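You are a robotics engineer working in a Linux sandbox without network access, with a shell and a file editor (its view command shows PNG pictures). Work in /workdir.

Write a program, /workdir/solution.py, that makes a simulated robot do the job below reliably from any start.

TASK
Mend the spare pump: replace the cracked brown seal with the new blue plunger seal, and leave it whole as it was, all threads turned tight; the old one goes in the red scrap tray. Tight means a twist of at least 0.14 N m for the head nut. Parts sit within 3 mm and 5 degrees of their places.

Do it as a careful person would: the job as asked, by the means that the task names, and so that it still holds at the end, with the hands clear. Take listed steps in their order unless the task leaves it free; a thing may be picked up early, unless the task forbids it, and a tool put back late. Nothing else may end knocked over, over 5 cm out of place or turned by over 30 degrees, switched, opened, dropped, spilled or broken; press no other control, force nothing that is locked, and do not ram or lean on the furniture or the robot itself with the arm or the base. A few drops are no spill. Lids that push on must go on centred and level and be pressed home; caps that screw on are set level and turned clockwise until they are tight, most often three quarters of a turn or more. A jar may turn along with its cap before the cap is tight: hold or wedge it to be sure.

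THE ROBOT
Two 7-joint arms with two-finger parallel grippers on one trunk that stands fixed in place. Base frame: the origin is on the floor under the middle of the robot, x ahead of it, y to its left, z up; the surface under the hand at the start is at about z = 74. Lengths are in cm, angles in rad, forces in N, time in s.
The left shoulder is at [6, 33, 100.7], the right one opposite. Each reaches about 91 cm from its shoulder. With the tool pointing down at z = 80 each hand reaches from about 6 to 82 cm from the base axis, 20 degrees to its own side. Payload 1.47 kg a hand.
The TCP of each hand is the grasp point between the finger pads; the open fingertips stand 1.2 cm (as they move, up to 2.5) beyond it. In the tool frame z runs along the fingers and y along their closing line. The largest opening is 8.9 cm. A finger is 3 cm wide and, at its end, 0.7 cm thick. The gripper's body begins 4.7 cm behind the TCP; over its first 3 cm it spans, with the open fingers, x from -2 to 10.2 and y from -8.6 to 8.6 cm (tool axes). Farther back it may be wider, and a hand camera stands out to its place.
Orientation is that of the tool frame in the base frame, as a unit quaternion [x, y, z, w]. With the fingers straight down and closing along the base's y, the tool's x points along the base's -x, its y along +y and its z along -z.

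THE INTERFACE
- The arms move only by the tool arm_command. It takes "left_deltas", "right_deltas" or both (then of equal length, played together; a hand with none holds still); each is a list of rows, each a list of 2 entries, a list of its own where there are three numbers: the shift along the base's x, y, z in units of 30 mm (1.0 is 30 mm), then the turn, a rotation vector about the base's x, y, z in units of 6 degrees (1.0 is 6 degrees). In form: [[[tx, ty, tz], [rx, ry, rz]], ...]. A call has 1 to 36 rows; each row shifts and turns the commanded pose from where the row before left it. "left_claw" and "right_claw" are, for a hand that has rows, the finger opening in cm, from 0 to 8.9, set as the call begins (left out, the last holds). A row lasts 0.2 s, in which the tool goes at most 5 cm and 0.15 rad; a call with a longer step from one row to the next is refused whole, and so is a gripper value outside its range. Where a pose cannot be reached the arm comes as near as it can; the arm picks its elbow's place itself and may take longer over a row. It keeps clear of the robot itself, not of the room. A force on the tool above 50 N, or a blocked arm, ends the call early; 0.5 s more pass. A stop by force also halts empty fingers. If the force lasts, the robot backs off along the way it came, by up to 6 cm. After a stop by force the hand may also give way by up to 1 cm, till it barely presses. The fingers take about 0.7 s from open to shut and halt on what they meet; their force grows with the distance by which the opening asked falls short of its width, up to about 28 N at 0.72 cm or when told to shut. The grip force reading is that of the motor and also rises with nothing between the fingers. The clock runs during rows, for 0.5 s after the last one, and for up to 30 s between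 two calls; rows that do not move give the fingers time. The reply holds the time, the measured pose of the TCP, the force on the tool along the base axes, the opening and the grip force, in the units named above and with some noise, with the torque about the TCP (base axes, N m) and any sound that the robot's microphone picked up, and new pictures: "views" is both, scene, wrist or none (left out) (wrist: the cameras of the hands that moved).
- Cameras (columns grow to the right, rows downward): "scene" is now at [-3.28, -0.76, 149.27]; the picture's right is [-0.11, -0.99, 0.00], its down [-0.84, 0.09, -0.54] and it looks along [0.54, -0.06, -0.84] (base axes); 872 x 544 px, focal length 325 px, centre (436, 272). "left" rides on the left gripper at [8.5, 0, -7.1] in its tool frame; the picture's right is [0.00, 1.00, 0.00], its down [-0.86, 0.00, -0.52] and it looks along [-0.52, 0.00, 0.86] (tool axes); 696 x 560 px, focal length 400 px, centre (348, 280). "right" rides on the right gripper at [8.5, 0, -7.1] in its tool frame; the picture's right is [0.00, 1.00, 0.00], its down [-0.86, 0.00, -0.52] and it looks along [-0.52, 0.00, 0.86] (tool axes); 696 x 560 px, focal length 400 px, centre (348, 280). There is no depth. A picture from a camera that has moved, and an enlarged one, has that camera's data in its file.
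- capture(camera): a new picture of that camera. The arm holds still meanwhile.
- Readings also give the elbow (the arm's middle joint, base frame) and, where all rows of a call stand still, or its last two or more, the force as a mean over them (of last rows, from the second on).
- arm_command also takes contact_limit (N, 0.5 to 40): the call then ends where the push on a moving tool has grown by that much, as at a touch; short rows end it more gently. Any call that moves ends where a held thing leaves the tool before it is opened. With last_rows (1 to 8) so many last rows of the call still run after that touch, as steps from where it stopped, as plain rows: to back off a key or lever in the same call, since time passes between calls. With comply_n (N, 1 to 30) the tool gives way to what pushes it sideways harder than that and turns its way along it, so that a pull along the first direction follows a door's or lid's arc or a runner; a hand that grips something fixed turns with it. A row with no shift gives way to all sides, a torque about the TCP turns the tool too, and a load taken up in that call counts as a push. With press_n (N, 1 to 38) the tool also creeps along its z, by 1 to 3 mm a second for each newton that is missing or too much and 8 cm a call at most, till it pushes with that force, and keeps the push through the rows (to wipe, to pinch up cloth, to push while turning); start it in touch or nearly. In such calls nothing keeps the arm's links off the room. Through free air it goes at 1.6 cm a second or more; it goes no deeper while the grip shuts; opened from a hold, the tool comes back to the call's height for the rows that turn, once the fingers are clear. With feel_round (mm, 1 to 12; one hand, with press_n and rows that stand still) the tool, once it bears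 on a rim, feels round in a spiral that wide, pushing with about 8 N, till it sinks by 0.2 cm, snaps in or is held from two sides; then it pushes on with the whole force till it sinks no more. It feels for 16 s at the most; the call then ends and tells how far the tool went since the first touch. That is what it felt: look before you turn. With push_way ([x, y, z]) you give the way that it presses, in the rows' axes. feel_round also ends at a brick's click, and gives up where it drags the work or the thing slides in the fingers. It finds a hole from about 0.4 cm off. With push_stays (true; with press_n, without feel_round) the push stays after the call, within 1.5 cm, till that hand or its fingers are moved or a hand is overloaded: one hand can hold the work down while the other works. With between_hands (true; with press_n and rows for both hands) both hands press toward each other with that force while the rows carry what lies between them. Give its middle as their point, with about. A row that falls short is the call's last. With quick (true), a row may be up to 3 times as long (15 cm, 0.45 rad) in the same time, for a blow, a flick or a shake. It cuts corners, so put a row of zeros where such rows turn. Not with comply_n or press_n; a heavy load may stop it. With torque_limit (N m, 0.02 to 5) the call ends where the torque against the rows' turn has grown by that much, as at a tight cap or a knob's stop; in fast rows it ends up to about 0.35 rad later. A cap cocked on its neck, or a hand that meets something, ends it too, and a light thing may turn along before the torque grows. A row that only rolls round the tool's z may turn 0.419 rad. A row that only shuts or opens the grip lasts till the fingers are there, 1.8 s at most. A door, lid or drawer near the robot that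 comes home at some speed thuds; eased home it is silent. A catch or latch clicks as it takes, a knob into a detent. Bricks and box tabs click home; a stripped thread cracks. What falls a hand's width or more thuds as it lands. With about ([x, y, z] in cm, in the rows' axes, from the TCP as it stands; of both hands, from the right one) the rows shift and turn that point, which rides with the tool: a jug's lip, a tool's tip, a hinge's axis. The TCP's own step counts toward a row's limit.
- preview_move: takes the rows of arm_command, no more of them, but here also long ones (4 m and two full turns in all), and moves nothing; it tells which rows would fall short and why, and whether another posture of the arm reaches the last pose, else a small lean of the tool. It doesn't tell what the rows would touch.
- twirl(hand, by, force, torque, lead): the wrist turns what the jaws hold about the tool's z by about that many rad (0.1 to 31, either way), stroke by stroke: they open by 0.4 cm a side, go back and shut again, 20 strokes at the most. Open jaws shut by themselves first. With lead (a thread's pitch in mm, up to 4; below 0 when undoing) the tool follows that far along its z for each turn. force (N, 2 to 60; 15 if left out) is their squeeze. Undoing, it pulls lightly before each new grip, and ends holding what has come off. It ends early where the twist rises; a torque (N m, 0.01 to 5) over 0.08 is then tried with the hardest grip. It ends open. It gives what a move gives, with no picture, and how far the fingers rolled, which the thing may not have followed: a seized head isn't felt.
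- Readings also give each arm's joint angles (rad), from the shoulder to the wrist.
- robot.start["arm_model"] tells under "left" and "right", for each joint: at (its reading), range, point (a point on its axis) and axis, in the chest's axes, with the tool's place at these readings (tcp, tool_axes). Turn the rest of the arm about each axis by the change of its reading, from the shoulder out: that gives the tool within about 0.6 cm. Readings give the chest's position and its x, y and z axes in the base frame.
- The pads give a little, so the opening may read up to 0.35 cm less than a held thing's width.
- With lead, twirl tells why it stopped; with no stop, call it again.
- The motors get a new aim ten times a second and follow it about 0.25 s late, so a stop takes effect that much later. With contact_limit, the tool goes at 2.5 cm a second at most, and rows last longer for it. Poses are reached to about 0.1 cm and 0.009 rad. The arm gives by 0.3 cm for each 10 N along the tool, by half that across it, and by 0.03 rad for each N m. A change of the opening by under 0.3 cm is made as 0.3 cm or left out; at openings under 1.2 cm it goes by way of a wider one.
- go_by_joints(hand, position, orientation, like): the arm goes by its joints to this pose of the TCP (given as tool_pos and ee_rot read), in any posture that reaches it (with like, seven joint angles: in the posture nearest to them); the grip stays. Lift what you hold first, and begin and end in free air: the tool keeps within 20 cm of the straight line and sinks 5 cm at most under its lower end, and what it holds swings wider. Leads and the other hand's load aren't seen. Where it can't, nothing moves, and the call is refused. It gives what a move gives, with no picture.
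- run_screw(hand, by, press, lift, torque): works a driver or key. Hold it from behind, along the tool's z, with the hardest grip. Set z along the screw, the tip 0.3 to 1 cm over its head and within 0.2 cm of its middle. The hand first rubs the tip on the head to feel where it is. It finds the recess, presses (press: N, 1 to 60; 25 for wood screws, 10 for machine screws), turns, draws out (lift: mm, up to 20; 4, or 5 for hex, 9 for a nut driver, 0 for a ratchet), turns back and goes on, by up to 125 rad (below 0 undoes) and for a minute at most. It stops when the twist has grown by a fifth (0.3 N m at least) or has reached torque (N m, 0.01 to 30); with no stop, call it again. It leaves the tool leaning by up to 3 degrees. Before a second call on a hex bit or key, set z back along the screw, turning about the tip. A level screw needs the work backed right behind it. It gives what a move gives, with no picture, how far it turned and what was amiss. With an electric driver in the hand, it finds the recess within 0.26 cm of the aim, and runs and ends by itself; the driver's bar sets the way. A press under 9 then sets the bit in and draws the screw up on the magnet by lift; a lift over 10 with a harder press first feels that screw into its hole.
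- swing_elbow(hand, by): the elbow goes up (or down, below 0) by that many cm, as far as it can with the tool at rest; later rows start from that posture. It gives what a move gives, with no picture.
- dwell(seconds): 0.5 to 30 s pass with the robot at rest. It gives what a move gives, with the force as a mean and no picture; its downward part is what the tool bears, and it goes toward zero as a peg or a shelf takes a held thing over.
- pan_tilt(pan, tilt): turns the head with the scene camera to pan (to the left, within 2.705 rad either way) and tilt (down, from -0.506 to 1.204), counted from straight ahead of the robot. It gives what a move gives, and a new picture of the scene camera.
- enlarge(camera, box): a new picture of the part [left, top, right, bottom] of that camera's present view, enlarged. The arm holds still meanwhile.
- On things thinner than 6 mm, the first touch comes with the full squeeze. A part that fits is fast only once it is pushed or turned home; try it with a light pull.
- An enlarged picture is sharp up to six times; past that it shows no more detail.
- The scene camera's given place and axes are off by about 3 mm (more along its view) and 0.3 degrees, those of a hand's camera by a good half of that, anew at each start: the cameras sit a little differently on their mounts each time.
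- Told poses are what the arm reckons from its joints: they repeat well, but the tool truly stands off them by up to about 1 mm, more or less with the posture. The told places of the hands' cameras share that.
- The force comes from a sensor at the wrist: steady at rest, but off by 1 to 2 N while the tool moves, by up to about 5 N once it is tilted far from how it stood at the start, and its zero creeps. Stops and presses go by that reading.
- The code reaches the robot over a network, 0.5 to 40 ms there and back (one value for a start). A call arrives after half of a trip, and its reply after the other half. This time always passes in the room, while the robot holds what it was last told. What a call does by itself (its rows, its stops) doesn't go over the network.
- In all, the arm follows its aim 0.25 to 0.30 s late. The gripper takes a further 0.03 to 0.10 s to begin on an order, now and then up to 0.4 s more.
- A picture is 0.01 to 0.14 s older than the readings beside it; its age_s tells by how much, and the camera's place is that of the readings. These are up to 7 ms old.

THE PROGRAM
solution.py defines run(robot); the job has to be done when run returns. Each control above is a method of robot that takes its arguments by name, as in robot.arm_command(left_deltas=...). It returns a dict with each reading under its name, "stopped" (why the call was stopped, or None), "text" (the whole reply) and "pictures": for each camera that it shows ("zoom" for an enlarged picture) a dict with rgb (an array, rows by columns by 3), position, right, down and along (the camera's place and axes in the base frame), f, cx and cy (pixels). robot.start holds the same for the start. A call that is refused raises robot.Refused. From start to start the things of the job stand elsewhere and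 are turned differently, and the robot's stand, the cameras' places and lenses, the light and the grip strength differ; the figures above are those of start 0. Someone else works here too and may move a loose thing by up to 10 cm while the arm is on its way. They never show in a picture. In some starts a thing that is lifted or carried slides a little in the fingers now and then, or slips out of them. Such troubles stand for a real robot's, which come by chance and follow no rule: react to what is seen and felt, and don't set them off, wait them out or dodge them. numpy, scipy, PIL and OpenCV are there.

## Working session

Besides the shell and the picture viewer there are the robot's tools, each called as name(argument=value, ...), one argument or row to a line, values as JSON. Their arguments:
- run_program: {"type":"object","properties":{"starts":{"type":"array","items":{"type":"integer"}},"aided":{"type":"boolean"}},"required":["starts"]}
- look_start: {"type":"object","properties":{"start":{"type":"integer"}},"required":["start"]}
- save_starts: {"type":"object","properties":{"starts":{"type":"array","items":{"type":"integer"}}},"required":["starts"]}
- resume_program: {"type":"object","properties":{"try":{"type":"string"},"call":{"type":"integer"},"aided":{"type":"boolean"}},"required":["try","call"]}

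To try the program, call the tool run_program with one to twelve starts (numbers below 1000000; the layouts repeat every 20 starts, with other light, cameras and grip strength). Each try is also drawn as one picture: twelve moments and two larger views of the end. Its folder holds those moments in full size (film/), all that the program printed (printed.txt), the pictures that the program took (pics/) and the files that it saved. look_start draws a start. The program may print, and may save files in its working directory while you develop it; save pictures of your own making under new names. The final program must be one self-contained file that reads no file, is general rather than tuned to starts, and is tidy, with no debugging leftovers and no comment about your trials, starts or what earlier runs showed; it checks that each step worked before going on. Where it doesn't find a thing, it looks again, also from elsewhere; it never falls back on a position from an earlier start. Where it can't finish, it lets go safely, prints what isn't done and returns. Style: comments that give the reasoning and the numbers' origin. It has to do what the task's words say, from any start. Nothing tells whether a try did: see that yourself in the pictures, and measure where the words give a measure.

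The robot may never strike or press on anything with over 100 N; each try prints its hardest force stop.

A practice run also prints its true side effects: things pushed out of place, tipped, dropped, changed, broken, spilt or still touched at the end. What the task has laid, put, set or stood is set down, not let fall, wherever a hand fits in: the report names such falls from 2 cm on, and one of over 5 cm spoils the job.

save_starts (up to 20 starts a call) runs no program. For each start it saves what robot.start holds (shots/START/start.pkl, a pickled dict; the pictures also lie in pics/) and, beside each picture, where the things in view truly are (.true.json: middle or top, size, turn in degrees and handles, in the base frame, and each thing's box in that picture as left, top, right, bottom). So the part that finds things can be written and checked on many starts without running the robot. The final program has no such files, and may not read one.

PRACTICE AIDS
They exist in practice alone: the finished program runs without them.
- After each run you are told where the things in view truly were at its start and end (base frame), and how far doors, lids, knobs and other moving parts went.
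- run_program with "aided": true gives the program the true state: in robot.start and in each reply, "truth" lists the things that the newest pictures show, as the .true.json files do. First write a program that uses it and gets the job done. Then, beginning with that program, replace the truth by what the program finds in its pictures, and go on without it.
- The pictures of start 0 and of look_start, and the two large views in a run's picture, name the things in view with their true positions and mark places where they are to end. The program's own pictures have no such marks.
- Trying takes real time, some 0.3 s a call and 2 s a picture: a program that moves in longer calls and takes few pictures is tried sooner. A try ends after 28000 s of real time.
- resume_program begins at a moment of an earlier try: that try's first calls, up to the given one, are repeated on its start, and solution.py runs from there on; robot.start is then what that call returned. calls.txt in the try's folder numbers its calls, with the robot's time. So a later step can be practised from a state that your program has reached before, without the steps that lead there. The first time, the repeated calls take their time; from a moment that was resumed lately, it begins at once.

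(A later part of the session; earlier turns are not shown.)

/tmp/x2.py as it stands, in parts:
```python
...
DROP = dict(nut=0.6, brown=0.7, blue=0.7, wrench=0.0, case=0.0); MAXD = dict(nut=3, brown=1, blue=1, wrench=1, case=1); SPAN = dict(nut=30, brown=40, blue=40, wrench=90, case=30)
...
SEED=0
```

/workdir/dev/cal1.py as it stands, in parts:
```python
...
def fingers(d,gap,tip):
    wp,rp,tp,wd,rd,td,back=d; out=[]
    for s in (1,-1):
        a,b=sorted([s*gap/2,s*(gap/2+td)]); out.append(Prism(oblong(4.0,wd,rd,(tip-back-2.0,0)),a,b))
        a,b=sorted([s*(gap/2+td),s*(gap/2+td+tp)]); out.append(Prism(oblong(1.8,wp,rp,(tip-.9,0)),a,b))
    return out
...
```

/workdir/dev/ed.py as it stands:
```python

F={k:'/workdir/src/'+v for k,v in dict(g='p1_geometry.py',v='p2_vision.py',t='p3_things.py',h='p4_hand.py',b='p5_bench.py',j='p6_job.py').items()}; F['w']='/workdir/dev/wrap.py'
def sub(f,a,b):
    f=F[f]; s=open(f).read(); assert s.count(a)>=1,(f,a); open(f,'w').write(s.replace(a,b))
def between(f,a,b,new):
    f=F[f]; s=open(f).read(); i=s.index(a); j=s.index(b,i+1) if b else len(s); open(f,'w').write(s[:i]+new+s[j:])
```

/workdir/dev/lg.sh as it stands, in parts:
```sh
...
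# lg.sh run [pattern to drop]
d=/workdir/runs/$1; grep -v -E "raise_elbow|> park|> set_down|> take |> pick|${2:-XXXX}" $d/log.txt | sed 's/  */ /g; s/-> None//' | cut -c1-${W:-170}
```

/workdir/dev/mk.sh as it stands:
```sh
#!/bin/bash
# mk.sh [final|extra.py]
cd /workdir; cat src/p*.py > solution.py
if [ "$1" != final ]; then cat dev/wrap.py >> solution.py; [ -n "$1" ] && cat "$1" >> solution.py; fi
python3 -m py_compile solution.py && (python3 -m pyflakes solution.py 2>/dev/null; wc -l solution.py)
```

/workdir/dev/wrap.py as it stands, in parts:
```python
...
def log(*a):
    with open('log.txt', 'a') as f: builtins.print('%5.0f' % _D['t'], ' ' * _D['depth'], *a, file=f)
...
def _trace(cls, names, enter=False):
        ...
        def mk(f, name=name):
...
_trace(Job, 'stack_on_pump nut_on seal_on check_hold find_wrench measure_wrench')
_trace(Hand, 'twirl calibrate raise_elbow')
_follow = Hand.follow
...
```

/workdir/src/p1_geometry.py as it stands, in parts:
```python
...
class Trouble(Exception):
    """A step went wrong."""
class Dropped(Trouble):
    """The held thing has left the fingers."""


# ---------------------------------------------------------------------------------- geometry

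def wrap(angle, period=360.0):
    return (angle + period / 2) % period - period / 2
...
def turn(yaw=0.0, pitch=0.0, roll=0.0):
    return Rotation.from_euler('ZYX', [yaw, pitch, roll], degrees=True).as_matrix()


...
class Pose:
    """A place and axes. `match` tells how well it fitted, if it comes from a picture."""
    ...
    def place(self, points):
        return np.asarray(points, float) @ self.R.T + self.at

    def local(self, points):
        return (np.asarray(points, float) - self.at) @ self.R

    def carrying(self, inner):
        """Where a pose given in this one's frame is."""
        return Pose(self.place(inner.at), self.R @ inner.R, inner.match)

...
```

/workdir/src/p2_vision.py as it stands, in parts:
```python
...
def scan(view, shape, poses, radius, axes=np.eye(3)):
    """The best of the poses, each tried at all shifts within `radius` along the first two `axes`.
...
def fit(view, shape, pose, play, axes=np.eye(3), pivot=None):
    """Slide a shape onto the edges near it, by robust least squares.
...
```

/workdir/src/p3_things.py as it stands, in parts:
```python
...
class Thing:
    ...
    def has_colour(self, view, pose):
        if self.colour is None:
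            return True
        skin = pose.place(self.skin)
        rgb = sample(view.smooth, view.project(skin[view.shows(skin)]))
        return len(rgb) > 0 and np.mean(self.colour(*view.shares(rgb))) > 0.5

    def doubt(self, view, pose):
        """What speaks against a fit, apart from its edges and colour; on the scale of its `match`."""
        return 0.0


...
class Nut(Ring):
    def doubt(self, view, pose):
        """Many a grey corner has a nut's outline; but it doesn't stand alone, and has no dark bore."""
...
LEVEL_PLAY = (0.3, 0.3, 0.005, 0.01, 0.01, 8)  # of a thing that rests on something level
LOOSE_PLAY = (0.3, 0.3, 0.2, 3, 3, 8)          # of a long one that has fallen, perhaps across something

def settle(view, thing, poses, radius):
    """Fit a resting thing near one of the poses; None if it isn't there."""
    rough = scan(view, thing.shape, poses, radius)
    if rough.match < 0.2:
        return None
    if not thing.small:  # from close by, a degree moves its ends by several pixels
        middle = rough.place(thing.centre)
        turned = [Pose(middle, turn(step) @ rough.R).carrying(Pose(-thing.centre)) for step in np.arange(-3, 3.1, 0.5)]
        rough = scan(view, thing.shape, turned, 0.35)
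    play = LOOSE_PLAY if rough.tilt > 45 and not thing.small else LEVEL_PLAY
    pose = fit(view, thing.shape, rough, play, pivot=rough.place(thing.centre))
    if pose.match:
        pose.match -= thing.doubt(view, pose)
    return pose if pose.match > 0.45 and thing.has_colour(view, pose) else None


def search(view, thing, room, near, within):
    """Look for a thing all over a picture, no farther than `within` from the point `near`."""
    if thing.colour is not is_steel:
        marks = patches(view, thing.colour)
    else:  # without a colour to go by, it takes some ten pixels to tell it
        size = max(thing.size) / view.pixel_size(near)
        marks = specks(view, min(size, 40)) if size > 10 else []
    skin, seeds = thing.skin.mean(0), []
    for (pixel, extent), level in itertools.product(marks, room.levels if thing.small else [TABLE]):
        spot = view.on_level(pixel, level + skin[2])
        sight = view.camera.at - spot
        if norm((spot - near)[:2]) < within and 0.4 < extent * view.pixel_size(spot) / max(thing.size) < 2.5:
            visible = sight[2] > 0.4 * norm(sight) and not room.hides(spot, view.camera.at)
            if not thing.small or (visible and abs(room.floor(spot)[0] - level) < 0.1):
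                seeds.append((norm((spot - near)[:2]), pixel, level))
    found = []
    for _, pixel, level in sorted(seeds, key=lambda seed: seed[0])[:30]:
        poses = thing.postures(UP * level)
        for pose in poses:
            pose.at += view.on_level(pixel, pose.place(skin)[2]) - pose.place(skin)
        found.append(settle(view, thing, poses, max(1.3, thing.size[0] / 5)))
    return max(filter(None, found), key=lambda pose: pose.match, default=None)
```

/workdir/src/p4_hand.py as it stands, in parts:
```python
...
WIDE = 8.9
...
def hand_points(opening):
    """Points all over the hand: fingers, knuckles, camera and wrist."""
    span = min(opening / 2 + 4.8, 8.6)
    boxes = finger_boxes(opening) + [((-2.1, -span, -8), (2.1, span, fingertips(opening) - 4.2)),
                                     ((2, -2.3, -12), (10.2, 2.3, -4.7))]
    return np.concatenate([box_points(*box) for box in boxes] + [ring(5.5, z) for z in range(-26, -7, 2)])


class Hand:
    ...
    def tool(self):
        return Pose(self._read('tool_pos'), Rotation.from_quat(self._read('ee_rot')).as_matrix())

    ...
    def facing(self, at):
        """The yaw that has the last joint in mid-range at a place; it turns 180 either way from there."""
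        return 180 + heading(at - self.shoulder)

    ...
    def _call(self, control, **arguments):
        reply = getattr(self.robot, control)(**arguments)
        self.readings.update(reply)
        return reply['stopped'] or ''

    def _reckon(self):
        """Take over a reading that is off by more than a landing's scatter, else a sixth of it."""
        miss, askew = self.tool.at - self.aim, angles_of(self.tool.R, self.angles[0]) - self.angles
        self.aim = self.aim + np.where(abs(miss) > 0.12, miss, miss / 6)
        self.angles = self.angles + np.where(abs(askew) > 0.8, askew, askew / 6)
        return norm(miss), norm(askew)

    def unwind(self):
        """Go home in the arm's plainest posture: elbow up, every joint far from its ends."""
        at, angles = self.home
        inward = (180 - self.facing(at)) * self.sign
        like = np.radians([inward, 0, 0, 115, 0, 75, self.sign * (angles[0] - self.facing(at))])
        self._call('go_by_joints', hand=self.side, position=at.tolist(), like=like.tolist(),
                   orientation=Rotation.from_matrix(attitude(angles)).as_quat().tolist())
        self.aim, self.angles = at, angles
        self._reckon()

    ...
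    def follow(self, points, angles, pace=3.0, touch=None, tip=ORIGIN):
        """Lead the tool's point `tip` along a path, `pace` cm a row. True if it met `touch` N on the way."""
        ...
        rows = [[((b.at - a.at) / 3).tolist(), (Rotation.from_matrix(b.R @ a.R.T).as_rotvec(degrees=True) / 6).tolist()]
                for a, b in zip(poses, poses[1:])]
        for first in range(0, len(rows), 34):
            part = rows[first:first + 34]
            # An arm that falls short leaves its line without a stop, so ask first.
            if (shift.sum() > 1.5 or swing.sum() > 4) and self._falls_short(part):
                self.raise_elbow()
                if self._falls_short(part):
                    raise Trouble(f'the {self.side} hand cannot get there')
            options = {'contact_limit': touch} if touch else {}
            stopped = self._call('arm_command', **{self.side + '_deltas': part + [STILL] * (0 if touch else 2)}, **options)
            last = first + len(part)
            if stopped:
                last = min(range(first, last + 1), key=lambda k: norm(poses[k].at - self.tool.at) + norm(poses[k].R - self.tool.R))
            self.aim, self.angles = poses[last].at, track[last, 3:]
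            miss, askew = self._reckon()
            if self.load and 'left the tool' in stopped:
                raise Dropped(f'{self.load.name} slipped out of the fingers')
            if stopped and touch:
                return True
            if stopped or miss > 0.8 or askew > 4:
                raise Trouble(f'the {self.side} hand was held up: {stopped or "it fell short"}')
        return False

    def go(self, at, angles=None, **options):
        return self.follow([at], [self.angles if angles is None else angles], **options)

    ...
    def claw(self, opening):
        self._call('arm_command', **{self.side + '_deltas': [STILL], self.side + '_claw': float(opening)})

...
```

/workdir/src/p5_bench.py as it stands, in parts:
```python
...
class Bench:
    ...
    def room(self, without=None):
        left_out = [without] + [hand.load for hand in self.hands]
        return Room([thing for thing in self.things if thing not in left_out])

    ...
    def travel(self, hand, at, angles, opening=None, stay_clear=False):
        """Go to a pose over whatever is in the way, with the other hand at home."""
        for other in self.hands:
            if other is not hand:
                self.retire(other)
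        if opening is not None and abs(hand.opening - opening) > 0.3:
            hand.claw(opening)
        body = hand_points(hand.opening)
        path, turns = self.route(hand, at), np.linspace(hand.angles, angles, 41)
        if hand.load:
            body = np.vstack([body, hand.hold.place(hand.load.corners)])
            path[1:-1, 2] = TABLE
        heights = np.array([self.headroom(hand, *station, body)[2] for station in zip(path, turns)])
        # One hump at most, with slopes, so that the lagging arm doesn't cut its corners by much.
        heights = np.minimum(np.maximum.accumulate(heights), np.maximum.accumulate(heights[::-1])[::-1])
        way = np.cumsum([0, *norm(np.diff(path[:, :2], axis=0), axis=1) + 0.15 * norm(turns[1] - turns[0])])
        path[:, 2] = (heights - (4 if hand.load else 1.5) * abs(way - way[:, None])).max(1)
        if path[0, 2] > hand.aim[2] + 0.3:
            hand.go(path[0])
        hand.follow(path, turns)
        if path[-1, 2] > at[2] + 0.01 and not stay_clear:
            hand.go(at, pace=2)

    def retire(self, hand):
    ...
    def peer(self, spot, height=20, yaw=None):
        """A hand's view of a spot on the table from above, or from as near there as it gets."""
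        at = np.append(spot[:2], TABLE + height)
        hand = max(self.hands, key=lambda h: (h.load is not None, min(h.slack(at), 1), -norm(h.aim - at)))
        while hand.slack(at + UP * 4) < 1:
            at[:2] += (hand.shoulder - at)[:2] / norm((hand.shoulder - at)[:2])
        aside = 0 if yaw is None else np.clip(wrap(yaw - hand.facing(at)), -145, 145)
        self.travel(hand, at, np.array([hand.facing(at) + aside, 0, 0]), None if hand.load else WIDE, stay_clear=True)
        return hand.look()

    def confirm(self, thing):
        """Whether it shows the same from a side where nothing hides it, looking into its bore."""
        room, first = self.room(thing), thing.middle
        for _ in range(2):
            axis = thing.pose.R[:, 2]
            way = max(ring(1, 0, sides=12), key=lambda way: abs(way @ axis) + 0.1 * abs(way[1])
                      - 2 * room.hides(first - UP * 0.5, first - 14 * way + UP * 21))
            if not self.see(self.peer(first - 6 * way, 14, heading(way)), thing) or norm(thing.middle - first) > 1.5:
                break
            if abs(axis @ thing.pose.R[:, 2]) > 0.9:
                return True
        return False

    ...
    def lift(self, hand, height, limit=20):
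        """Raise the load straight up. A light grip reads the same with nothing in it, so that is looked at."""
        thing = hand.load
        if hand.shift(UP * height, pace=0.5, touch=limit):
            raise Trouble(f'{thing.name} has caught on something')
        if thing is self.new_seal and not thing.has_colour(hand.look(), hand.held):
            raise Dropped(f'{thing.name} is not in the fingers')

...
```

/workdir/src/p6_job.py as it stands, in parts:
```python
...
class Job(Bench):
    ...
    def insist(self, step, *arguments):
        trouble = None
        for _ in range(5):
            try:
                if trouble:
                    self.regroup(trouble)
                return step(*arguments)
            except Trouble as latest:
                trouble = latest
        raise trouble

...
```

```bash
cd /workdir; python3 dev/pecks.py 034; for s in 7 9 10 12; do echo "--- $s"; grep -E '@@|!!|STOP|CRASH|Error|PREVIEW|END|> hunt|60 ->' runs/034_start$s/log.txt | sed 's/  */ /g' | cut -c1-200 | head -24; done
```

```text
034 10 stack n1 (0.00 0.05) | nut n1 (0.02 -0.01) | nut n1 (-0.01 0.02) | sock n1 (0.01 0.07) z0.00 | sock n1 (0.02 0.02) z0.00 | stand n1 (0.04 0.01) above(0.01 0.07)
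034 12 stack n1 (0.03 -0.03) | nut n1 (-0.02 -0.01) | nut n1 (-0.03 -0.01) | sock n1 (0.00 0.07) z0.00 | sock n1 (0.05 0.04) z0.00 | stand n4 (0.01 0.01) above(0.01 0.05)
034 7 
034 9 stack n1 (0.01 0.01) | nut n1 (-0.01 -0.03) | nut n1 (0.04 0.01) | sock n1 (0.04 0.03) z0.00 | sock n1 (0.02 0.02) z0.00 | stand n2 (-0.03 0.00) above(-0.02 -0.02)
--- 7
 220 @@ DROP nut pump-local [-10.52 -4.68 10.89]
 223 !! set_down Dropped('a head nut was let go')
 233 > hunt nut
 239 see v10 nut 60 -> True P[41.94 20.45 74. ] y11.1 t0.0 m0.86 ERR [ 0.14 0.05 -0. ] yaw 0 tilt 0
 248 see v10 nut 60 -> True P[41.35 19. 74.66] y87.9 t90.0 m0.58 ERR [-0.45 -0.6 -0.14] yaw 17 tilt 0
 253 see v10 nut 60 -> True P[42.29 19.03 74.66] y85.4 t90.0 m0.71 ERR [ 0.53 -0.57 -0.14] yaw 14 tilt 0
 268 see v16 nut 60 -> True P[41.81 20.42 74. ] y11.6 t0.0 m0.73 ERR [ 0.01 0.02 -0. ] yaw 1 tilt 0
 273 see v16 nut 60 -> True P[59.73 -0.43 74.66] y105.7 t90.0 m0.67 ERR [ 13.28 -4.03 -13.14] yaw 16 tilt 0
 278 see v16 nut 60 -> False P[41.82 20.47 74. ] y-48.8 t0.0 m0.00 ERR [0.02 0.07 0. ] yaw 0 tilt 0
 278 see v15 nut 60 -> False P[41.82 20.47 74. ] y-48.8 t0.0 m0.00 ERR [0.02 0.07 0. ] yaw 0 tilt 0
 284 see v19 nut 60 -> True P[41.95 20.45 74. ] y28.0 t0.0 m0.75 ERR [ 0.15 0.05 -0. ] yaw 17 tilt 0
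 288 see v19 nut 60 -> True P[ 6.36 26.72 74.66] y70.8 t90.0 m0.57 ERR [-35.49 7.12 -0.14] yaw -0 tilt 0
 288 PREVIEW left hand would fall short: row 13 (row 13: the arm would meet the robot's body; short by 2.3 cm and 0.0 rad; no clear posture reaches the last pose from here; it does with the tool turne
 291 PREVIEW left hand would fall short: row 13 (row 13: the arm would meet the robot's body; short by 2.3 cm and 0.0 rad; no clear posture reaches the last pose from here; it does with the tool turne
 291 !! confirm Trouble('the left hand cannot get there')
 298 > hunt nut
 300 PREVIEW left hand would fall short: row 12, 13, 14 (row 12: the arm would meet the robot's body; short by 3.0 cm and 0.035 rad; no clear posture reaches the last pose from here)
 301 PREVIEW left hand would fall short: row 12, 13, 14 (row 12: the arm would meet the robot's body; short by 3.0 cm and 0.035 rad; no clear posture reaches the last pose from here)
 301 !! hunt Trouble('the left hand cannot get there')
 308 > hunt nut
 310 PREVIEW left hand would fall short: row 12, 13, 14 (row 12: the arm would meet the robot's body; short by 3.0 cm and 0.035 rad; no clear posture reaches the last pose from here)
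 311 PREVIEW left hand would fall short: row 12, 13, 14 (row 12: the arm would meet the robot's body; short by 3.0 cm and 0.035 rad; no clear posture reaches the last pose from here)
 311 !! hunt Trouble('the left hand cannot get there')
 318 > hunt nut
--- 9
 214 @@ DROP nut pump-local [-8.79 -2.97 15.22]
 217 !! set_down Dropped('a head nut was let go')
 227 > hunt nut
 233 see v10 nut 60 -> True P[28.51 10.17 74.66] y-82.2 t90.0 m0.80 ERR [-22.18 -8.73 0.06] yaw 8 tilt 90
 244 see v10 nut 60 -> True P[33.07 10.74 74.66] y-76.6 t90.0 m0.79 ERR [-17.62 -8.16 0.06] yaw 13 tilt 90
 254 see v10 nut 60 -> True P[51.19 19.01 74.66] y8.1 t90.0 m0.63 ERR [ 0.19 -0. 0.06] yaw -22 tilt 90
 296 PREVIEW left hand would fall short: row 1, 2, 3, 4, 5, 6, 7, 8, 9, 10, 11, 12, 13, 14, 15 (row 1: joint 2, 6 at its end (1 is at the shoulder); short by 0.3 cm and 0.07 rad; another posture of th
 297 PREVIEW left hand would fall short: row 1, 2, 3, 4, 5, 6, 7, 8, 9, 10, 11, 12, 13, 14, 15 (row 1: joint 6 at its end (1 is at the shoulder); short by 0.4 cm and 0.105 rad; another posture of the 
 297 !! pick Trouble('the left hand cannot get there')
 299 PREVIEW left hand would fall short: row 15, 16, 17 (row 15: joint 6 at its end (1 is at the shoulder); short by 0.4 cm and 0.035 rad; another posture of the arm reaches the last pose)
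 308 > hunt nut
 314 see v16 nut 60 -> True P[48.98 19.15 74. ] y42.3 t0.0 m0.97 ERR [0.18 0.05 0. ] yaw 0 tilt 0
 518 @@ DROP nut pump-local [ 5.72 -7.61 12. ]
 521 !! set_down Dropped('a head nut was let go')
 530 > hunt nut
 536 see v21 nut 60 -> True P[54.04 4.16 74. ] y9.3 t0.0 m0.78 ERR [0.14 0.06 0. ] yaw -1 tilt 0
 597 STOP arm_command stopped in row 3 (left hand): the held thing left the tool; the commanded pose is now the measured one
 597 !! set_down Dropped('a head nut slipped out of the fingers')
 603 > hunt nut
 609 see v26 nut 60 -> True P[49.61 4.24 74. ] y41.4 t0.0 m0.94 ERR [0.11 0.04 0. ] yaw -1 tilt 0
 655 STOP arm_command stopped in row 8 (left hand): the held thing left the tool; the commanded pose is now the measured one
 655 !! remove_stack Dropped('the head with the seal case slipped out of the fingers')
 734 @@ DROP blue pump-local [ 16.79 -16.44 3.18]
 736 !! slip_over_plunger Dropped('the blue seal was let go')
--- 10
 397 @@ DROP nut pump-local [ 3.45 -11.82 4.08]
 400 !! set_down Dropped('a head nut was let go')
 409 > hunt nut
 415 see v11 nut 60 -> True P[36.95 10.33 74.66] y-119.2 t90.0 m0.78 ERR [ 0.03 -0.02 0.06] yaw -5 tilt 90
 452 PREVIEW right hand would fall short: row 7, 8, 9, 10, 11, 12, 13, 14, 15, 16, 17, 18, 19, 20, 21, 22 (row 7: the arm would meet the robot's body; short by 2.5 cm and 0.087 rad; another posture of
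 453 PREVIEW right hand would fall short: row 7, 8, 9, 10, 11, 12, 13, 14, 15, 16, 17, 18, 19, 20, 21, 22 (row 7: the arm would meet the robot's body; short by 2.5 cm and 0.087 rad; another posture of
 453 !! pick Trouble('the right hand cannot get there')
 456 PREVIEW right hand would fall short: row 16, 17, 18, 19, 20, 21, 22 (row 16: joint 6, 7 at its end (1 is at the shoulder); short by 2.5 cm and 0.087 rad; another posture of the arm reaches the la
 457 PREVIEW right hand would fall short: row 16, 17, 18, 19, 20, 21, 22 (row 16: joint 6, 7 at its end (1 is at the shoulder); short by 2.5 cm and 0.087 rad; another posture of the arm reaches the la
 457 !! nut_on Trouble('the right hand cannot get there')
 460 PREVIEW right hand would fall short: row 15, 16, 17, 18, 19, 20, 21 (row 15: joint 6, 7 at its end (1 is at the shoulder); short by 1.8 cm and 0.052 rad; another posture of the arm reaches the la
 461 PREVIEW right hand would fall short: row 15, 16, 17, 18, 19, 20, 21 (row 15: joint 6, 7 at its end (1 is at the shoulder); short by 1.8 cm and 0.052 rad; another posture of the arm reaches the la
 461 !! nut_on Trouble('the right hand cannot get there')
 475 > hunt nut
 481 see v15 nut 60 -> True P[33.86 14.63 74. ] y19.3 t0.0 m0.94 ERR [ 0.06 -0.07 0. ] yaw -1 tilt 180
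 556 @@ DROP brown pump-local [ 18.67 -10.98 8.13]
 559 !! scrap_old_seal Dropped('the brown seal was let go')
 559 > hunt brown
 566 see v21 brown 60 -> True P[35.45 -3.81 74. ] y0.1 t0.0 m0.98 ERR [ 0.05 -0.01 0.05] yaw 0 tilt 0
 613 @@ DROP blue pump-local [ 10.47 -11.26 6.48]
 616 !! slip_over_plunger Dropped('the blue seal was let go')
 616 > hunt blue
 623 see v28 blue 60 -> True P[35.36 4.32 74. ] y0.3 t0.0 m1.00 ERR [ 0.06 -0.08 0.05] yaw -0 tilt 0
 733 @@ DROP nut pump-local [ 2.54 -8.31 10.54]
--- 12
 212 @@ DROP nut pump-local [-11.71 -5.86 5.2 ]
 215 !! set_down Dropped('a head nut was let go')
 225 > hunt nut
 231 see v10 nut 60 -> True P[50.73 11.58 74. ] y-0.9 t0.0 m0.90 ERR [ 0.03 -0.02 -0. ] yaw 0 tilt 0
 528 !! pick Dropped('the blue seal is not in the fingers')
 528 > hunt blue
 534 see v21 blue 60 -> True P[ 39.41 -13.5 74. ] y-3.8 t0.0 m0.85 ERR [ 0.01 -0. 0.05] yaw 0 tilt 0
 553 @@ DROP blue pump-local [ 7.82 -8.74 9.2 ]
 556 !! slip_over_plunger Dropped('the blue seal was let go')
 556 > hunt blue
 563 see v25 blue 60 -> True P[ 46.5 -11.05 74. ] y3.6 t0.0 m0.98 ERR [-0. -0.05 0.05] yaw 0 tilt 180
 859 @@ DROP nut pump-local [-13.67 -7.76 3.86]
 862 !! replace_nut Dropped('a head nut was let go')
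 862 > hunt nut
 869 see v39 nut 60 -> True P[48.83 13.61 74. ] y34.3 t0.0 m0.94 ERR [ 0.13 0.01 -0. ] yaw -2 tilt 0
 1078 shut_on R wrench [ 57.08 -33.03 83.78] 1.60 -> None hold P[ 6.18 -0. 8.21] y180.0 t40.2 m0.00 open 1.60 ERR [ 0.06 -0.03 -0. ] yaw -0 tilt 0
 1168 END cpu 36
```

```bash
cd /workdir && sh() { awk -v a=$2 -v b=$3 '$1>=a && $1<=b' runs/$1/log.txt | grep -v "raise_elbow\|twirl\|> park\|> take\|> pick" | sed 's/  */ /g; s/-> None//' | cut -c1-${4:-190}; echo; }; sh 034_start7 239 268; sh 034_start9 254 300 260; sh 034_start10 415 470 260; sh 034_start12 515 535; sh 034_start9 645 700
```

```text
 239 see v10 nut 60 -> True P[41.94 20.45 74. ] y11.1 t0.0 m0.86 ERR [ 0.14 0.05 -0. ] yaw 0 tilt 0
 239 > confirm nut
 243 see v11 nut -> True P[41.24 19.71 74.66] y-3.8 t90.0 m0.54 ERR [ 0.24 -0.67 -0.14] yaw -15 tilt 0
 248 see v12 nut -> True P[41.93 20.42 74. ] y13.2 t0.0 m0.82 ERR [ 0.13 0.02 -0. ] yaw 2 tilt 0
 248 see v10 nut 60 -> True P[41.35 19. 74.66] y87.9 t90.0 m0.58 ERR [-0.45 -0.6 -0.14] yaw 17 tilt 0
 248 > confirm nut
 253 see v13 nut -> False P[41.35 19. 74.66] y87.9 t90.0 m0.58 ERR [-0.45 -0.6 -0.14] yaw 17 tilt 0
 253 see v10 nut 60 -> True P[42.29 19.03 74.66] y85.4 t90.0 m0.71 ERR [ 0.53 -0.57 -0.14] yaw 14 tilt 0
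 253 > confirm nut
 263 see v14 nut -> False P[42.29 19.03 74.66] y85.4 t90.0 m0.71 ERR [ 0.53 -0.57 -0.14] yaw 14 tilt 0
 268 see v16 nut 60 -> True P[41.81 20.42 74. ] y11.6 t0.0 m0.73 ERR [ 0.01 0.02 -0. ] yaw 1 tilt 0
 268 > confirm nut

 254 see v12 nut -> False P[33.07 10.74 74.66] y-76.6 t90.0 m0.79 ERR [-17.62 -8.16 0.06] yaw 13 tilt 90
 254 see v10 nut 60 -> True P[51.19 19.01 74.66] y8.1 t90.0 m0.63 ERR [ 0.19 -0. 0.06] yaw -22 tilt 90
 254 > confirm nut
 264 see v13 nut -> True P[51.14 18.99 74.66] y106.4 t90.0 m0.67 ERR [ 0.16 -0.01 0.06] yaw 16 tilt 90
 264 best_grip nut (L R) -> (L ([50.76 19.69 74.66] 1.31 299.07 0 -0.70 0) [50.42 20.3 76.75] [299.07 0. 0. ]) 
 272 see v14 nut -> True P[51.06 19.09 74.66] y-52.8 t90.0 m0.86 ERR [0.06 0.09 0.06] yaw -23 tilt 90
 272 best_grip nut (L R) -> (L ([50.66 19.79 74.66] 1.31 299.76 0 -0.70 0) [50.31 20.39 76.75] [299.76 0. 0. ]) 
 277 . L to [50.31 20.39 76.75] is [50.26 20.39 76.68] [299.7 0.1 0. ] F [-0.1 0.2 -0.2] tw 0.00 
 278 shut_on L nut [50.66 19.79 74.66] 1.31  hold P[-1.51 0. 2.02] y-3.6 t89.7 m0.86 open 1.47 ERR [ 0.02 0.06 -0.04] yaw -23 tilt 90
 280 . L to [50.3 20.39 78.24] is [50.25 20.4 78.24] [299.7 0.1 0. ] F [ 0.1 0. -0.2] tw -0.01 
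 280 > set_down L [49.51 18.97 74. ] [162.12 -65. 0. ]
 292 . L to [48.06 19.43 75.9 ] is [47.99 19.34 76.56] [162.2 -65. 0.1] F [-0.4 -0.2 0.8] tw -0.01 TOUCH
 294 best_grip nut (L R) -> (L ([49.44 18.87 75.06] 1.31 72.15 0 0 0.00) [49.44 18.87 76.83] [72.15 0. 0. ]) 
 296 PREVIEW left hand would fall short: row 1, 2, 3, 4, 5, 6, 7, 8, 9, 10, 11, 12, 13, 14, 15 (row 1: joint 2, 6 at its end (1 is at the shoulder); short by 0.3 cm and 0.07 rad; another posture of the arm reaches
 297 PREVIEW left hand would fall short: row 1, 2, 3, 4, 5, 6, 7, 8, 9, 10, 11, 12, 13, 14, 15 (row 1: joint 6 at its end (1 is at the shoulder); short by 0.4 cm and 0.105 rad; another posture of the arm reaches t
 297 !! pick Trouble('the left hand cannot get there')
 297 > regroup the left hand cannot get there
 299 > remove_nut 0
 299 PREVIEW left hand would fall short: row 15, 16, 17 (row 15: joint 6 at its end (1 is at the shoulder); short by 0.4 cm and 0.035 rad; another posture of the arm reaches the last pose)

 415 see v11 nut 60 -> True P[36.95 10.33 74.66] y-119.2 t90.0 m0.78 ERR [ 0.03 -0.02 0.06] yaw -5 tilt 90
 415 > confirm nut
 418 see v12 nut -> True P[36.99 10.32 74.66] y175.2 t90.0 m0.75 ERR [ 0.06 -0.05 0.06] yaw -11 tilt 90
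 418 best_grip nut (L R) -> (R ([36.26 10.65 74.66] 1.31 335.96 0 -0.70 0) [35.62 10.93 76.75] [335.96 0. 0. ]) 
 430 see v13 nut -> True P[36.84 10.48 74.66] y-27.3 t90.0 m0.75 ERR [-0.09 0.12 0.06] yaw 27 tilt 90
 430 best_grip nut (L R) -> (R ([36.11 10.82 74.66] 1.31 335.40 0 -0.70 0) [35.47 11.11 76.75] [335.4 0. 0. ]) 
 435 . R to [35.47 11.11 76.75] is [35.46 11.04 76.7 ] [335.5 -0. -0.1] F [0.5 0.1 0.2] tw -0.01 
 436 shut_on R nut [36.11 10.82 74.66] 1.31  hold P[-1.47 0. 2.05] y96.0 t90.0 m0.75 open 1.53 ERR [-0.02 0.05 -0.04] yaw 27 tilt 89
 437 . R to [35.47 11.1 78.24] is [35.49 11.02 78.29] [335.4 0. -0.2] F [ 0.5 0. -0.2] tw 0.00 
 437 > set_down R [34.51 14.87 74. ] [199.22 -65. 0. ]
 449 . R to [33.02 14.35 75.88] is [32.92 14.42 76.5 ] [199.3 -64.9 0. ] F [ 0.4 -0.2 0.5] tw 0.06 TOUCH
 451 best_grip nut (L R) -> (L ([34.4 14.94 75.01] 1.31 48.95 0 0 0.00) [34.4 14.94 76.78] [48.95 0. 0. ]) 
 452 PREVIEW right hand would fall short: row 7, 8, 9, 10, 11, 12, 13, 14, 15, 16, 17, 18, 19, 20, 21, 22 (row 7: the arm would meet the robot's body; short by 2.5 cm and 0.087 rad; another posture of the arm reac
 453 PREVIEW right hand would fall short: row 7, 8, 9, 10, 11, 12, 13, 14, 15, 16, 17, 18, 19, 20, 21, 22 (row 7: the arm would meet the robot's body; short by 2.5 cm and 0.087 rad; another posture of the arm reac
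 453 !! pick Trouble('the right hand cannot get there')
 453 > regroup the right hand cannot get there
 456 > remove_nut 1
 456 PREVIEW right hand would fall short: row 16, 17, 18, 19, 20, 21, 22 (row 16: joint 6, 7 at its end (1 is at the shoulder); short by 2.5 cm and 0.087 rad; another posture of the arm reaches the last pose)
 457 PREVIEW right hand would fall short: row 16, 17, 18, 19, 20, 21, 22 (row 16: joint 6, 7 at its end (1 is at the shoulder); short by 2.5 cm and 0.087 rad; another posture of the arm reaches the last pose)
 457 !! nut_on Trouble('the right hand cannot get there')
 457 > regroup the right hand cannot get there
 460 > remove_nut 1
 460 PREVIEW right hand would fall short: row 15, 16, 17, 18, 19, 20, 21 (row 15: joint 6, 7 at its end (1 is at the shoulder); short by 1.8 cm and 0.052 rad; another posture of the arm reaches the last pose)
 461 PREVIEW right hand would fall short: row 15, 16, 17, 18, 19, 20, 21 (row 15: joint 6, 7 at its end (1 is at the shoulder); short by 1.8 cm and 0.052 rad; another posture of the arm reaches the last pose)
 461 !! nut_on Trouble('the right hand cannot get there')
 461 > regroup the right hand cannot get there
 463 > remove_nut 1

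 515 see v18 tray -> True P[ 38.79 -23.3 74. ] y2.8 t0.0 m0.90 ERR [-0.01 0. -0. ] yaw -0 tilt 0
 515 see v18 brown 9 -> True P[ 38.81 -23.26 74.4 ] y-1.3 t0.0 m0.80 ERR [ 0.01 -0.06 0.05] yaw -0 tilt 0
 515 == step 7 call 152
 515 > fit_new_seal
 515 best_grip blue (L R) -> (L ([37.23 -6.25 74.55] 2.15 60.54 0 0 0.00) [37.23 -6.25 76.75] [60.54 0. 0. ]) 
 520 see v19 blue -> True P[37.01 -6.01 74. ] y-3.4 t0.0 m0.88 ERR [ 0.01 -0.01 0.05] yaw -0 tilt 0
 520 best_grip blue (L R) -> (L ([37.01 -6.01 74.55] 2.15 71.64 0 0 0.00) [37.01 -6.01 76.75] [71.64 0. 0. ]) 
 524 . L to [37.01 -6.01 76.75] is [37. -5.99 76.75] [71.6 0.1 0.1] F [-0.1 0.1 0.3] tw 0.05 
 525 shut_on L blue [37.01 -6.01 74.55] 2.15  hold P[ 0.03 -0. 2.75] y-105.2 t0.2 m0.88 open 1.96 ERR [-2.4 7.49 0.05] yaw -0 tilt 0
 527 . L to [37.01 -6.01 78.25] is [37.02 -6.03 78.28] [71.6 0.1 0.1] F [-0.2 0.2 0. ] tw 0.04 
 528 !! pick Dropped('the blue seal is not in the fingers')
 528 > regroup the blue seal is not in the fingers
 528 > fit_new_seal
 528 > hunt blue
 534 see v21 blue 60 -> True P[ 39.41 -13.5 74. ] y-3.8 t0.0 m0.85 ERR [ 0.01 -0. 0.05] yaw 0 tilt 0
 534 > confirm blue

 651 . L to [61.54 9.97 84.94] is [61.56 9.95 85.01] [90.1 -0. 0. ] F [ 0.1 -0.1 -0.2] tw -0.02 
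 653 shut_on L case [61.53 9.99 84.45] 4.20  hold P[-0.03 -0. 3.17] y-0.0 t0.2 m0.87 open 4.20 ERR [ 0.05 -0.01 0.05] yaw 0 tilt 0
 655 STOP arm_command stopped in row 8 (left hand): the held thing left the tool; the commanded pose is now the measured one
 655 . L to [61.54 9.97 93.25] is [61.54 9.96 88.9 ] [90.1 -0.1 0. ] F [ 0. 0.1 -0.1] tw -0.01 
 655 !! remove_stack Dropped('the head with the seal case slipped out of the fingers')
 655 > regroup the head with the seal case slipped out of the fingers
 655 > remove_stack
 660 stack_on_pump -> P[61.56 9.98 81.81] y-89.8 t0.9 m0.91 
 667 . L to [61.56 9.98 84.9 ] is [61.57 9.94 84.77] [90.1 -0. 0. ] F [ 0.1 -0.1 0. ] tw -0.02 
 668 shut_on L case [61.53 10. 84.41] 4.20  hold P[-0.05 -0. 2.99] y-0.0 t0.5 m0.91 open 4.20 ERR [0.04 0. 0.01] yaw 0 tilt 0
 672 . L to [61.56 9.97 93.07] is [61.55 9.99 93.14] [90.1 -0. 0.1] F [ -0.1 0.2 -10.5] tw -0.01 
 672 > set_down L [58.47 28. 74. ] [50.11 -0.04 0. ]
 679 . L to [58.43 27.95 76.45] is [58.42 27.98 77. ] [50.2 -0. -0. ] F [ 0. 0.5 -8.1] tw 0.00 TOUCH
 682 == step 5 call 265
 682 > find_old_seal
 688 seal_on v31 brown 2.10 -> P[61.51 7.96 81.8 ] y-87.6 t0.0 m0.49 
 688 == step 6 call 271
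 688 > scrap_old_seal
 693 seal_on v32 brown 2.10 -> P[61.52 8. 81.8 ] y-87.6 t0.0 m0.50 
 698 . L to [61.52 8. 84.55] is [61.51 7.96 84.56] [60.1 -0. 0.1] F [ 0. 0.1 -0.1] tw -0.01 
 699 shut_on L brown [61.52 8. 82.35] 2.15  hold P[-0. -0. 2.76] y-31.8 t0.3 m0.50 open 2.12 ERR [ 0.02 0.1 -0.05] yaw -0 tilt 0
```

```bash
cd /workdir && cat > /tmp/e.py <<'EOF'
exec(open('/workdir/dev/ed.py').read())
sub('g',"""    \"\"\"The held thing has left the fingers.\"\"\"
""","""    \"\"\"The held thing has left the fingers.\"\"\"


class Stuck(Trouble):
    \"\"\"An arm cannot make a move from the posture that it is in.\"\"\"
""")
between('t','def settle(','def search(','''def settle(view, thing, poses, radius):
    """Fit a resting thing near one of the poses; None if it isn't there."""
    found = []
    for lying, group in itertools.groupby(poses, lambda pose: pose.tilt > 45):
        rough = scan(view, thing.shape, list(group), radius)
        if rough.match < 0.2:
            continue
        middle = rough.place(thing.centre)
        if not thing.small:  # from close by, a degree moves its ends by several pixels
            turned = [Pose(middle, turn(step) @ rough.R).carrying(Pose(-thing.centre)) for step in np.arange(-3, 3.1, 0.5)]
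            rough = scan(view, thing.shape, turned, 0.35)
        pose = fit(view, thing.shape, rough, LOOSE_PLAY if lying and not thing.small else LEVEL_PLAY, pivot=middle)
        if pose.match > 0.45 and thing.has_colour(view, pose):
            pose.match -= thing.doubt(view, pose)
            found.append(pose)
    return max((pose for pose in found if pose.match > 0.45), key=lambda pose: pose.match, default=None)


''')
sub('h',"""        reply = getattr(self.robot, control)(**arguments)
""","""        try:
            reply = getattr(self.robot, control)(**arguments)
        except self.robot.Refused as refusal:
            raise Trouble(f'the {self.side} arm refused a move ({refusal})') from refusal
""")
sub('h',"""        at, angles = self.home
        inward""","""        at, angles = self.home
        # On that way the tool may swing wide and sink 5 cm, so it starts from well over the leaflet.
        rows = [[[0, 0, 1], [0, 0, 0]]] * round((at[2] - self.tool.at[2]) / 3)
        if rows:
            self._call('arm_command', **{self.side + '_deltas': rows})
            self._reckon()
        inward""")
sub('h',"raise Trouble(f'the {self.side} hand cannot get there')","raise Stuck(f'the {self.side} hand cannot get there')")
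sub('h',"""            if stopped or miss > 0.8 or askew > 4:
                raise Trouble(f'the {self.side} hand was held up: {stopped or "it fell short"}')
""","""            if stopped:
                raise Trouble(f'the {self.side} hand was held up: {stopped}')
            if miss > 0.8 or askew > 4:
                raise Stuck(f'the {self.side} hand fell short')
""")
sub('b',"""            hand.claw(opening)
        body = hand_points(hand.opening)
""","""            hand.claw(opening)
        try:
            self.glide(hand, at, angles)
        except Stuck:  # the posture drifts from move to move, till a joint is at its end
            hand.unwind()
            self.glide(hand, at, angles)
        if hand.aim[2] > at[2] + 0.13 and not stay_clear:
            hand.go(at, pace=2)

    def glide(self, hand, at, angles):
        body = hand_points(hand.opening)
""")
sub('b',"""        hand.follow(path, turns)
        if path[-1, 2] > at[2] + 0.01 and not stay_clear:
            hand.go(at, pace=2)
""","""        hand.follow(path, turns)
""")
sub('b',"""        self.travel(hand, at, np.array([hand.facing(at) + aside, 0, 0]), None if hand.load else WIDE, stay_clear=True)
""","""        with contextlib.suppress(Stuck):
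            self.travel(hand, at, np.array([hand.facing(at) + aside, 0, 0]), None if hand.load else WIDE, stay_clear=True)
""")
sub('b',"""        room, first = self.room(thing), thing.middle
        for _ in range(2):
""","""        room, first = self.room(thing), thing.middle
        x, y, _ = self.pump.pose.local(first)
        if not (-50 < x < 58 and -28 < y < 25):  # the table's edges
            return False
        for _ in range(2):
""")
sub('j',"""            thing = hand.load
            if thing and isinstance(trouble, Dropped):""","""            thing = hand.load
            if isinstance(trouble, Stuck):
                hand.unwind()
            if thing and isinstance(trouble, Dropped):""")
sub('j',"""        trouble = None
        for _ in range(5):""","""        trouble = None
        for _ in range(7):""")
sub('w',"_trace(Hand, 'twirl calibrate raise_elbow')","_trace(Hand, 'twirl calibrate raise_elbow unwind')")
EOF
python3 /tmp/e.py && cat dev/drop.py > /tmp/x2.py && cat >> /tmp/x2.py <<'EOF'
DROP.update(nut=0, wrench=1.0); SEED=1
RESUME=('034_start12',11)
EOF
dev/mk.sh /tmp/x2.py; grep "== step" runs/034_start12/log.txt runs/034_start9/log.txt runs/034_start10/log.txt runs/032_start*/log.txt | grep "step 11"
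```

```text
1826 solution.py
runs/034_start12/log.txt: 1056  == step 11 call 371
runs/034_start9/log.txt: 1238  == step 11 call 493
runs/034_start10/log.txt: 1273  == step 11 call 517
runs/032_start1/log.txt:  948  == step 11 call 262
runs/032_start11/log.txt:  946  == step 11 call 261
runs/032_start4/log.txt:  952  == step 11 call 256
runs/032_start8/log.txt: 1161  == step 11 call 417
```

```bash
cd /workdir && cat > dev/wd.sh <<'EOF'
#!/bin/bash
# wd.sh run step key distance [end]: practice drop of one thing after that many cm
cd /workdir; cat dev/drop.py > /tmp/x2.py
cat >> /tmp/x2.py <<EOT
DROP.update(nut=0, brown=0, blue=0, wrench=0, case=0); DROP['$3']=1; MAXD['$3']=1
random.Random.uniform=lambda s,a,b: $4
RESUME=('$1',$2${5:+,$5})
EOT
dev/mk.sh /tmp/x2.py
EOF
cat > dev/sh.sh <<'EOF'
#!/bin/bash
# sh.sh run from to [width] [drop pattern]
awk -v a=$2 -v b=$3 '$1>=a && $1<=b || /Error|File/' /workdir/runs/$1/log.txt | grep -vE "raise_elbow|twirl|> park|> take |> pick|${5:-XXX}" | sed 's/  */ /g; s/-> None//' | cut -c1-${4:-170}
EOF
chmod +x dev/*.sh; dev/wd.sh 032_start11 11 wrench 14
```

```text
1827 solution.py
```

resume_program(
  try="032_start11",
  call=261,
  aided=true,
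)

```text
start 11: the program ran to its end; ended at 1309 s after 215 calls; force stops 0; side effects: none; picture: runs/035_start11/film.png
truly, at the start (base frame, cm): blue plunger seal middle [62.5, -13.5, 74.5], turned -10.0 degrees; seal case middle [46.5, 5.0, 83.4], turned -90.0 degrees; brass pump head middle [46.5, 5.0, 86.2], turned -90.0 degrees; head nut middle [46.5, 10.6, 87.8], turned -90.0 degrees; head nut middle [46.5, -0.6, 87.8], turned -90.0 degrees; red scrap tray top [31.0, -31.0, 74.4], turned -90.0 degrees; tee socket wrench middle [47.0, -28.0, 79.5], turned -90.0 degrees; red scrap tray middle [31.0, -31.0, 75.3], turned -90.0 degrees
truly, at the end (base frame, cm): blue plunger seal middle [46.5, 2.9, 82.3], turned 40.0 degrees; seal case middle [46.5, 5.0, 83.4], turned -90.0 degrees; brass pump head middle [46.5, 5.0, 86.2], turned -90.0 degrees; head nut middle [46.5, 10.6, 87.8], turned -103.0 degrees; head nut middle [46.5, -0.6, 87.8], turned -162.0 degrees; cracked brown seal middle [30.5, -31.2, 74.9], turned -85.0 degrees; red scrap tray top [30.5, -31.2, 74.4], turned -87.0 degrees; red scrap tray middle [30.5, -31.2, 75.3], turned -87.0 degrees; tee socket wrench middle [36.0, -24.3, 75.0], turned 26.0 degrees
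Stopped, as the tee wrench slipped out of the fingers. Not done: tightening the first nut, tightening the second nut, putting the wrench back.
```

```bash
cd /workdir && dev/sh.sh 035_start11 0 1130 190 | head -60
```

```text
 0 == step 11 call 261
 0 > tighten 1
 0 > take_wrench R
 957 find_wrench R -> True P[ 47.09 -28.02 74. ] y90.1 t0.0 m0.92 P[ 47.09 -28.02 74.35] y90.1 t0.1 m0.00
 967 . R to [ 47.09 -28.65 84.55] is [ 47.08 -28.62 84.57] [90.1 40.1 -0. ] F [-0.8 -0.1 -0.1] tw -0.07 
 968 shut_on R wrench [ 47.08 -28.01 83.78] 1.60  hold P[ 6.13 -0. 8.2 ] y-180.0 t40.2 m0.00 open 1.60 ERR [ 0.08 -0.01 -0.1 ] yaw 0 tilt 0
 971 . R to [ 47.09 -28.65 88.3 ] is [ 47.08 -28.65 88.35] [90.1 40.1 0. ] F [-0.8 -0.2 -1.1] tw -0.07 
 971 > dock R nut 18.40 60 0 1.60
 973 @@ DROP wrench pump-local [33.02 -9.44 4.31]
 976 !! dock Dropped('the tee wrench was let go')
 976 > regroup the tee wrench was let go
 976 > tighten 1
 976 > take_wrench R
 982 find_wrench R -> False P[ 47.11 -28.02 74. ] y90.1 t0.0 m0.95 P[ 37.06 -28.07 74. ] y87.7 t0.0 m0.00
 982 > recover_wrench R
 982 > hunt wrench
 986 see v4 wrench 60 -> True P[ 35.77 -30.47 75.02] y-89.5 t89.3 m0.57 ERR [-0.88 -0.41 -1.52] yaw 0 tilt 106
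 986 best_grip wrench (R L)  
 986 !! pick Trouble('there is no room to take the tee wrench')
 986 > regroup there is no room to take the tee wrench
 996 > tighten 1
 996 > take_wrench R
 999 find_wrench R -> False P[ 47.11 -28.01 74. ] y90.1 t0.0 m0.95 P[ 35.77 -30.47 75.02] y-89.5 t89.3 m0.57
 999 > recover_wrench R
 999 > hunt wrench
 1004 see v6 wrench 60 -> True P[ 36.37 -30.08 74.96] y-90.0 t87.1 m0.50 ERR [-0.27 0.03 -1.38] yaw -0 tilt 106
 1004 best_grip wrench (R L) -> (R ([ 26.95 -32.87 75.45] 1.75 -90.03 0 0 2) [ 26.95 -32.87 77.22] [269.97 0. 0. ]) 
 1012 see v7 wrench -> True P[ 36.48 -30.32 77.13] y-90.2 t74.8 m0.60 ERR [ 0.02 -0.22 -0.82] yaw -0 tilt 106
 1012 best_grip wrench (R L) -> (R ([ 35.42 -30.32 76.84] 2.14 180.09 -8 -0.70 4.01) [ 35.86 -30.32 78.8 ] [180.09 -8. 0. ]) 
 1012 best_grip wrench (R L) -> (R ([ 35.42 -30.32 76.84] 2.14 180.09 -8 -0.70 4.01) [ 35.86 -30.32 78.8 ] [180.09 -8. 0. ]) 
 1029 see v8 wrench -> True P[ 35.9 -30.02 75.62] y-87.7 t89.1 m0.62 ERR [-0.75 -0.13 -1.06] yaw 2 tilt 106
 1029 best_grip wrench (R L) -> (R ([ 26.58 -33.19 75.57] 1.75 92.26 0 0 2) [ 26.58 -33.19 77.34] [92.26 0. 0. ]) 
 1029 best_grip wrench (R L) -> (R ([ 26.58 -33.19 75.57] 1.75 92.26 0 0 2) [ 26.58 -33.19 77.34] [92.26 0. 0. ]) 
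 1039 see v9 wrench -> True P[ 36.34 -29.97 77.66] y-90.1 t71.3 m0.70 ERR [-0.04 0.31 -0.6 ] yaw -0 tilt 106
 1039 best_grip wrench (R L) -> (R ([ 35.3 -29.93 77.3 ] 2.14 177.89 -16 0 3.82) [ 34.7 -29.9 79.39] [177.89 -16. 0. ]) 
 1039 best_grip wrench (R L) -> (R ([ 35.3 -29.93 77.3 ] 2.14 177.89 -16 0 3.82) [ 34.7 -29.9 79.39] [177.89 -16. 0. ]) 
 1051 see v10 wrench -> False P[ 36.34 -29.97 77.66] y-90.1 t71.3 m0.70 ERR [-0.04 0.31 -0.6 ] yaw -0 tilt 106
 1051 > hunt wrench
 1059 see v11 wrench 60 -> True P[ 36.31 -30.2 74.9 ] y-90.5 t87.3 m0.52 ERR [-0.34 -0.06 -1.46] yaw -0 tilt 106
 1059 best_grip wrench (R L) -> (R ([ 26.86 -32.92 75.31] 1.75 -90.50 0 0 2) [ 26.86 -32.92 77.08] [269.5 0. 0. ]) 
 1067 see v12 wrench -> True P[ 36.81 -30.22 77.41] y-90.1 t75.4 m0.63 ERR [ 0.33 -0.13 -0.49] yaw -0 tilt 106
 1067 best_grip wrench (R L) -> (R ([ 35.75 -30.22 77.13] 2.14 180.08 16 0 3.82) [ 36.34 -30.22 79.21] [180.08 16. 0. ]) 
 1067 best_grip wrench (R L) -> (R ([ 35.75 -30.22 77.13] 2.14 180.08 16 0 3.82) [ 36.34 -30.22 79.21] [180.08 16. 0. ]) 
 1084 see v13 wrench -> True P[ 36.51 -30.14 77.89] y-90.4 t74.0 m0.62 ERR [ 0.06 -0.04 -0.13] yaw -0 tilt 106
 1084 best_grip wrench (R L) -> (R ([ 35.45 -30.14 77.59] 2.14 179.98 0 0 2) [ 35.45 -30.14 79.36] [179.98 0. 0. ]) 
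 1092 . R to [ 35.45 -30.14 79.36] is [ 35.51 -30.1 79.37] [180. -0. 0.] F [ 0.3 -0.6 -0.4] tw 0.02 
 1093 shut_on R wrench [ 35.45 -30.14 77.59] 2.14  hold P[1.01 0. 1.49] y90.0 t74.0 m0.62 open 2.08 ERR [ 0.06 -0.01 -0.13] yaw -0 tilt 106
 1094 . R to [ 35.46 -30.13 80.86] is [ 35.47 -30.09 80.84] [180. -0. 0.] F [-0.2 -0.4 -1.4] tw 0.00 
 1094 > set_down R [ 43.49 -40.06 74. ] [259.24 -0.03 0. ]
 1104 . R to [ 44.23 -36.18 78.39] is [ 44.15 -36.11 78.42] [259.3 -0.1 0. ] F [0.6 0.3 0.5] tw 0.02 
 1107 > hunt wrench
 1112 see v14 wrench 60 -> True P[ 45.12 -34.84 75.11] y-10.7 t88.3 m0.59 ERR [ 0.76 -0.1 -0.05] yaw -1 tilt 92
 1112 best_grip wrench (R L) -> (R ([ 44. -40.73 74.93] 1.00 79.23 25 0.70 0) [ 43.95 -40.96 77.08] [79.23 25. 0. ]) 
 1121 see v15 wrench -> True P[ 44.37 -34.76 75.09] y-10.4 t88.3 m0.83 ERR [ 0.04 -0.02 -0.06] yaw -0 tilt 92
 1121 best_grip wrench (R L) -> (R ([ 43.29 -40.66 74.91] 1.00 79.62 25 0.70 0) [ 43.24 -40.9 77.09] [79.62 25. 0. ]) 
```

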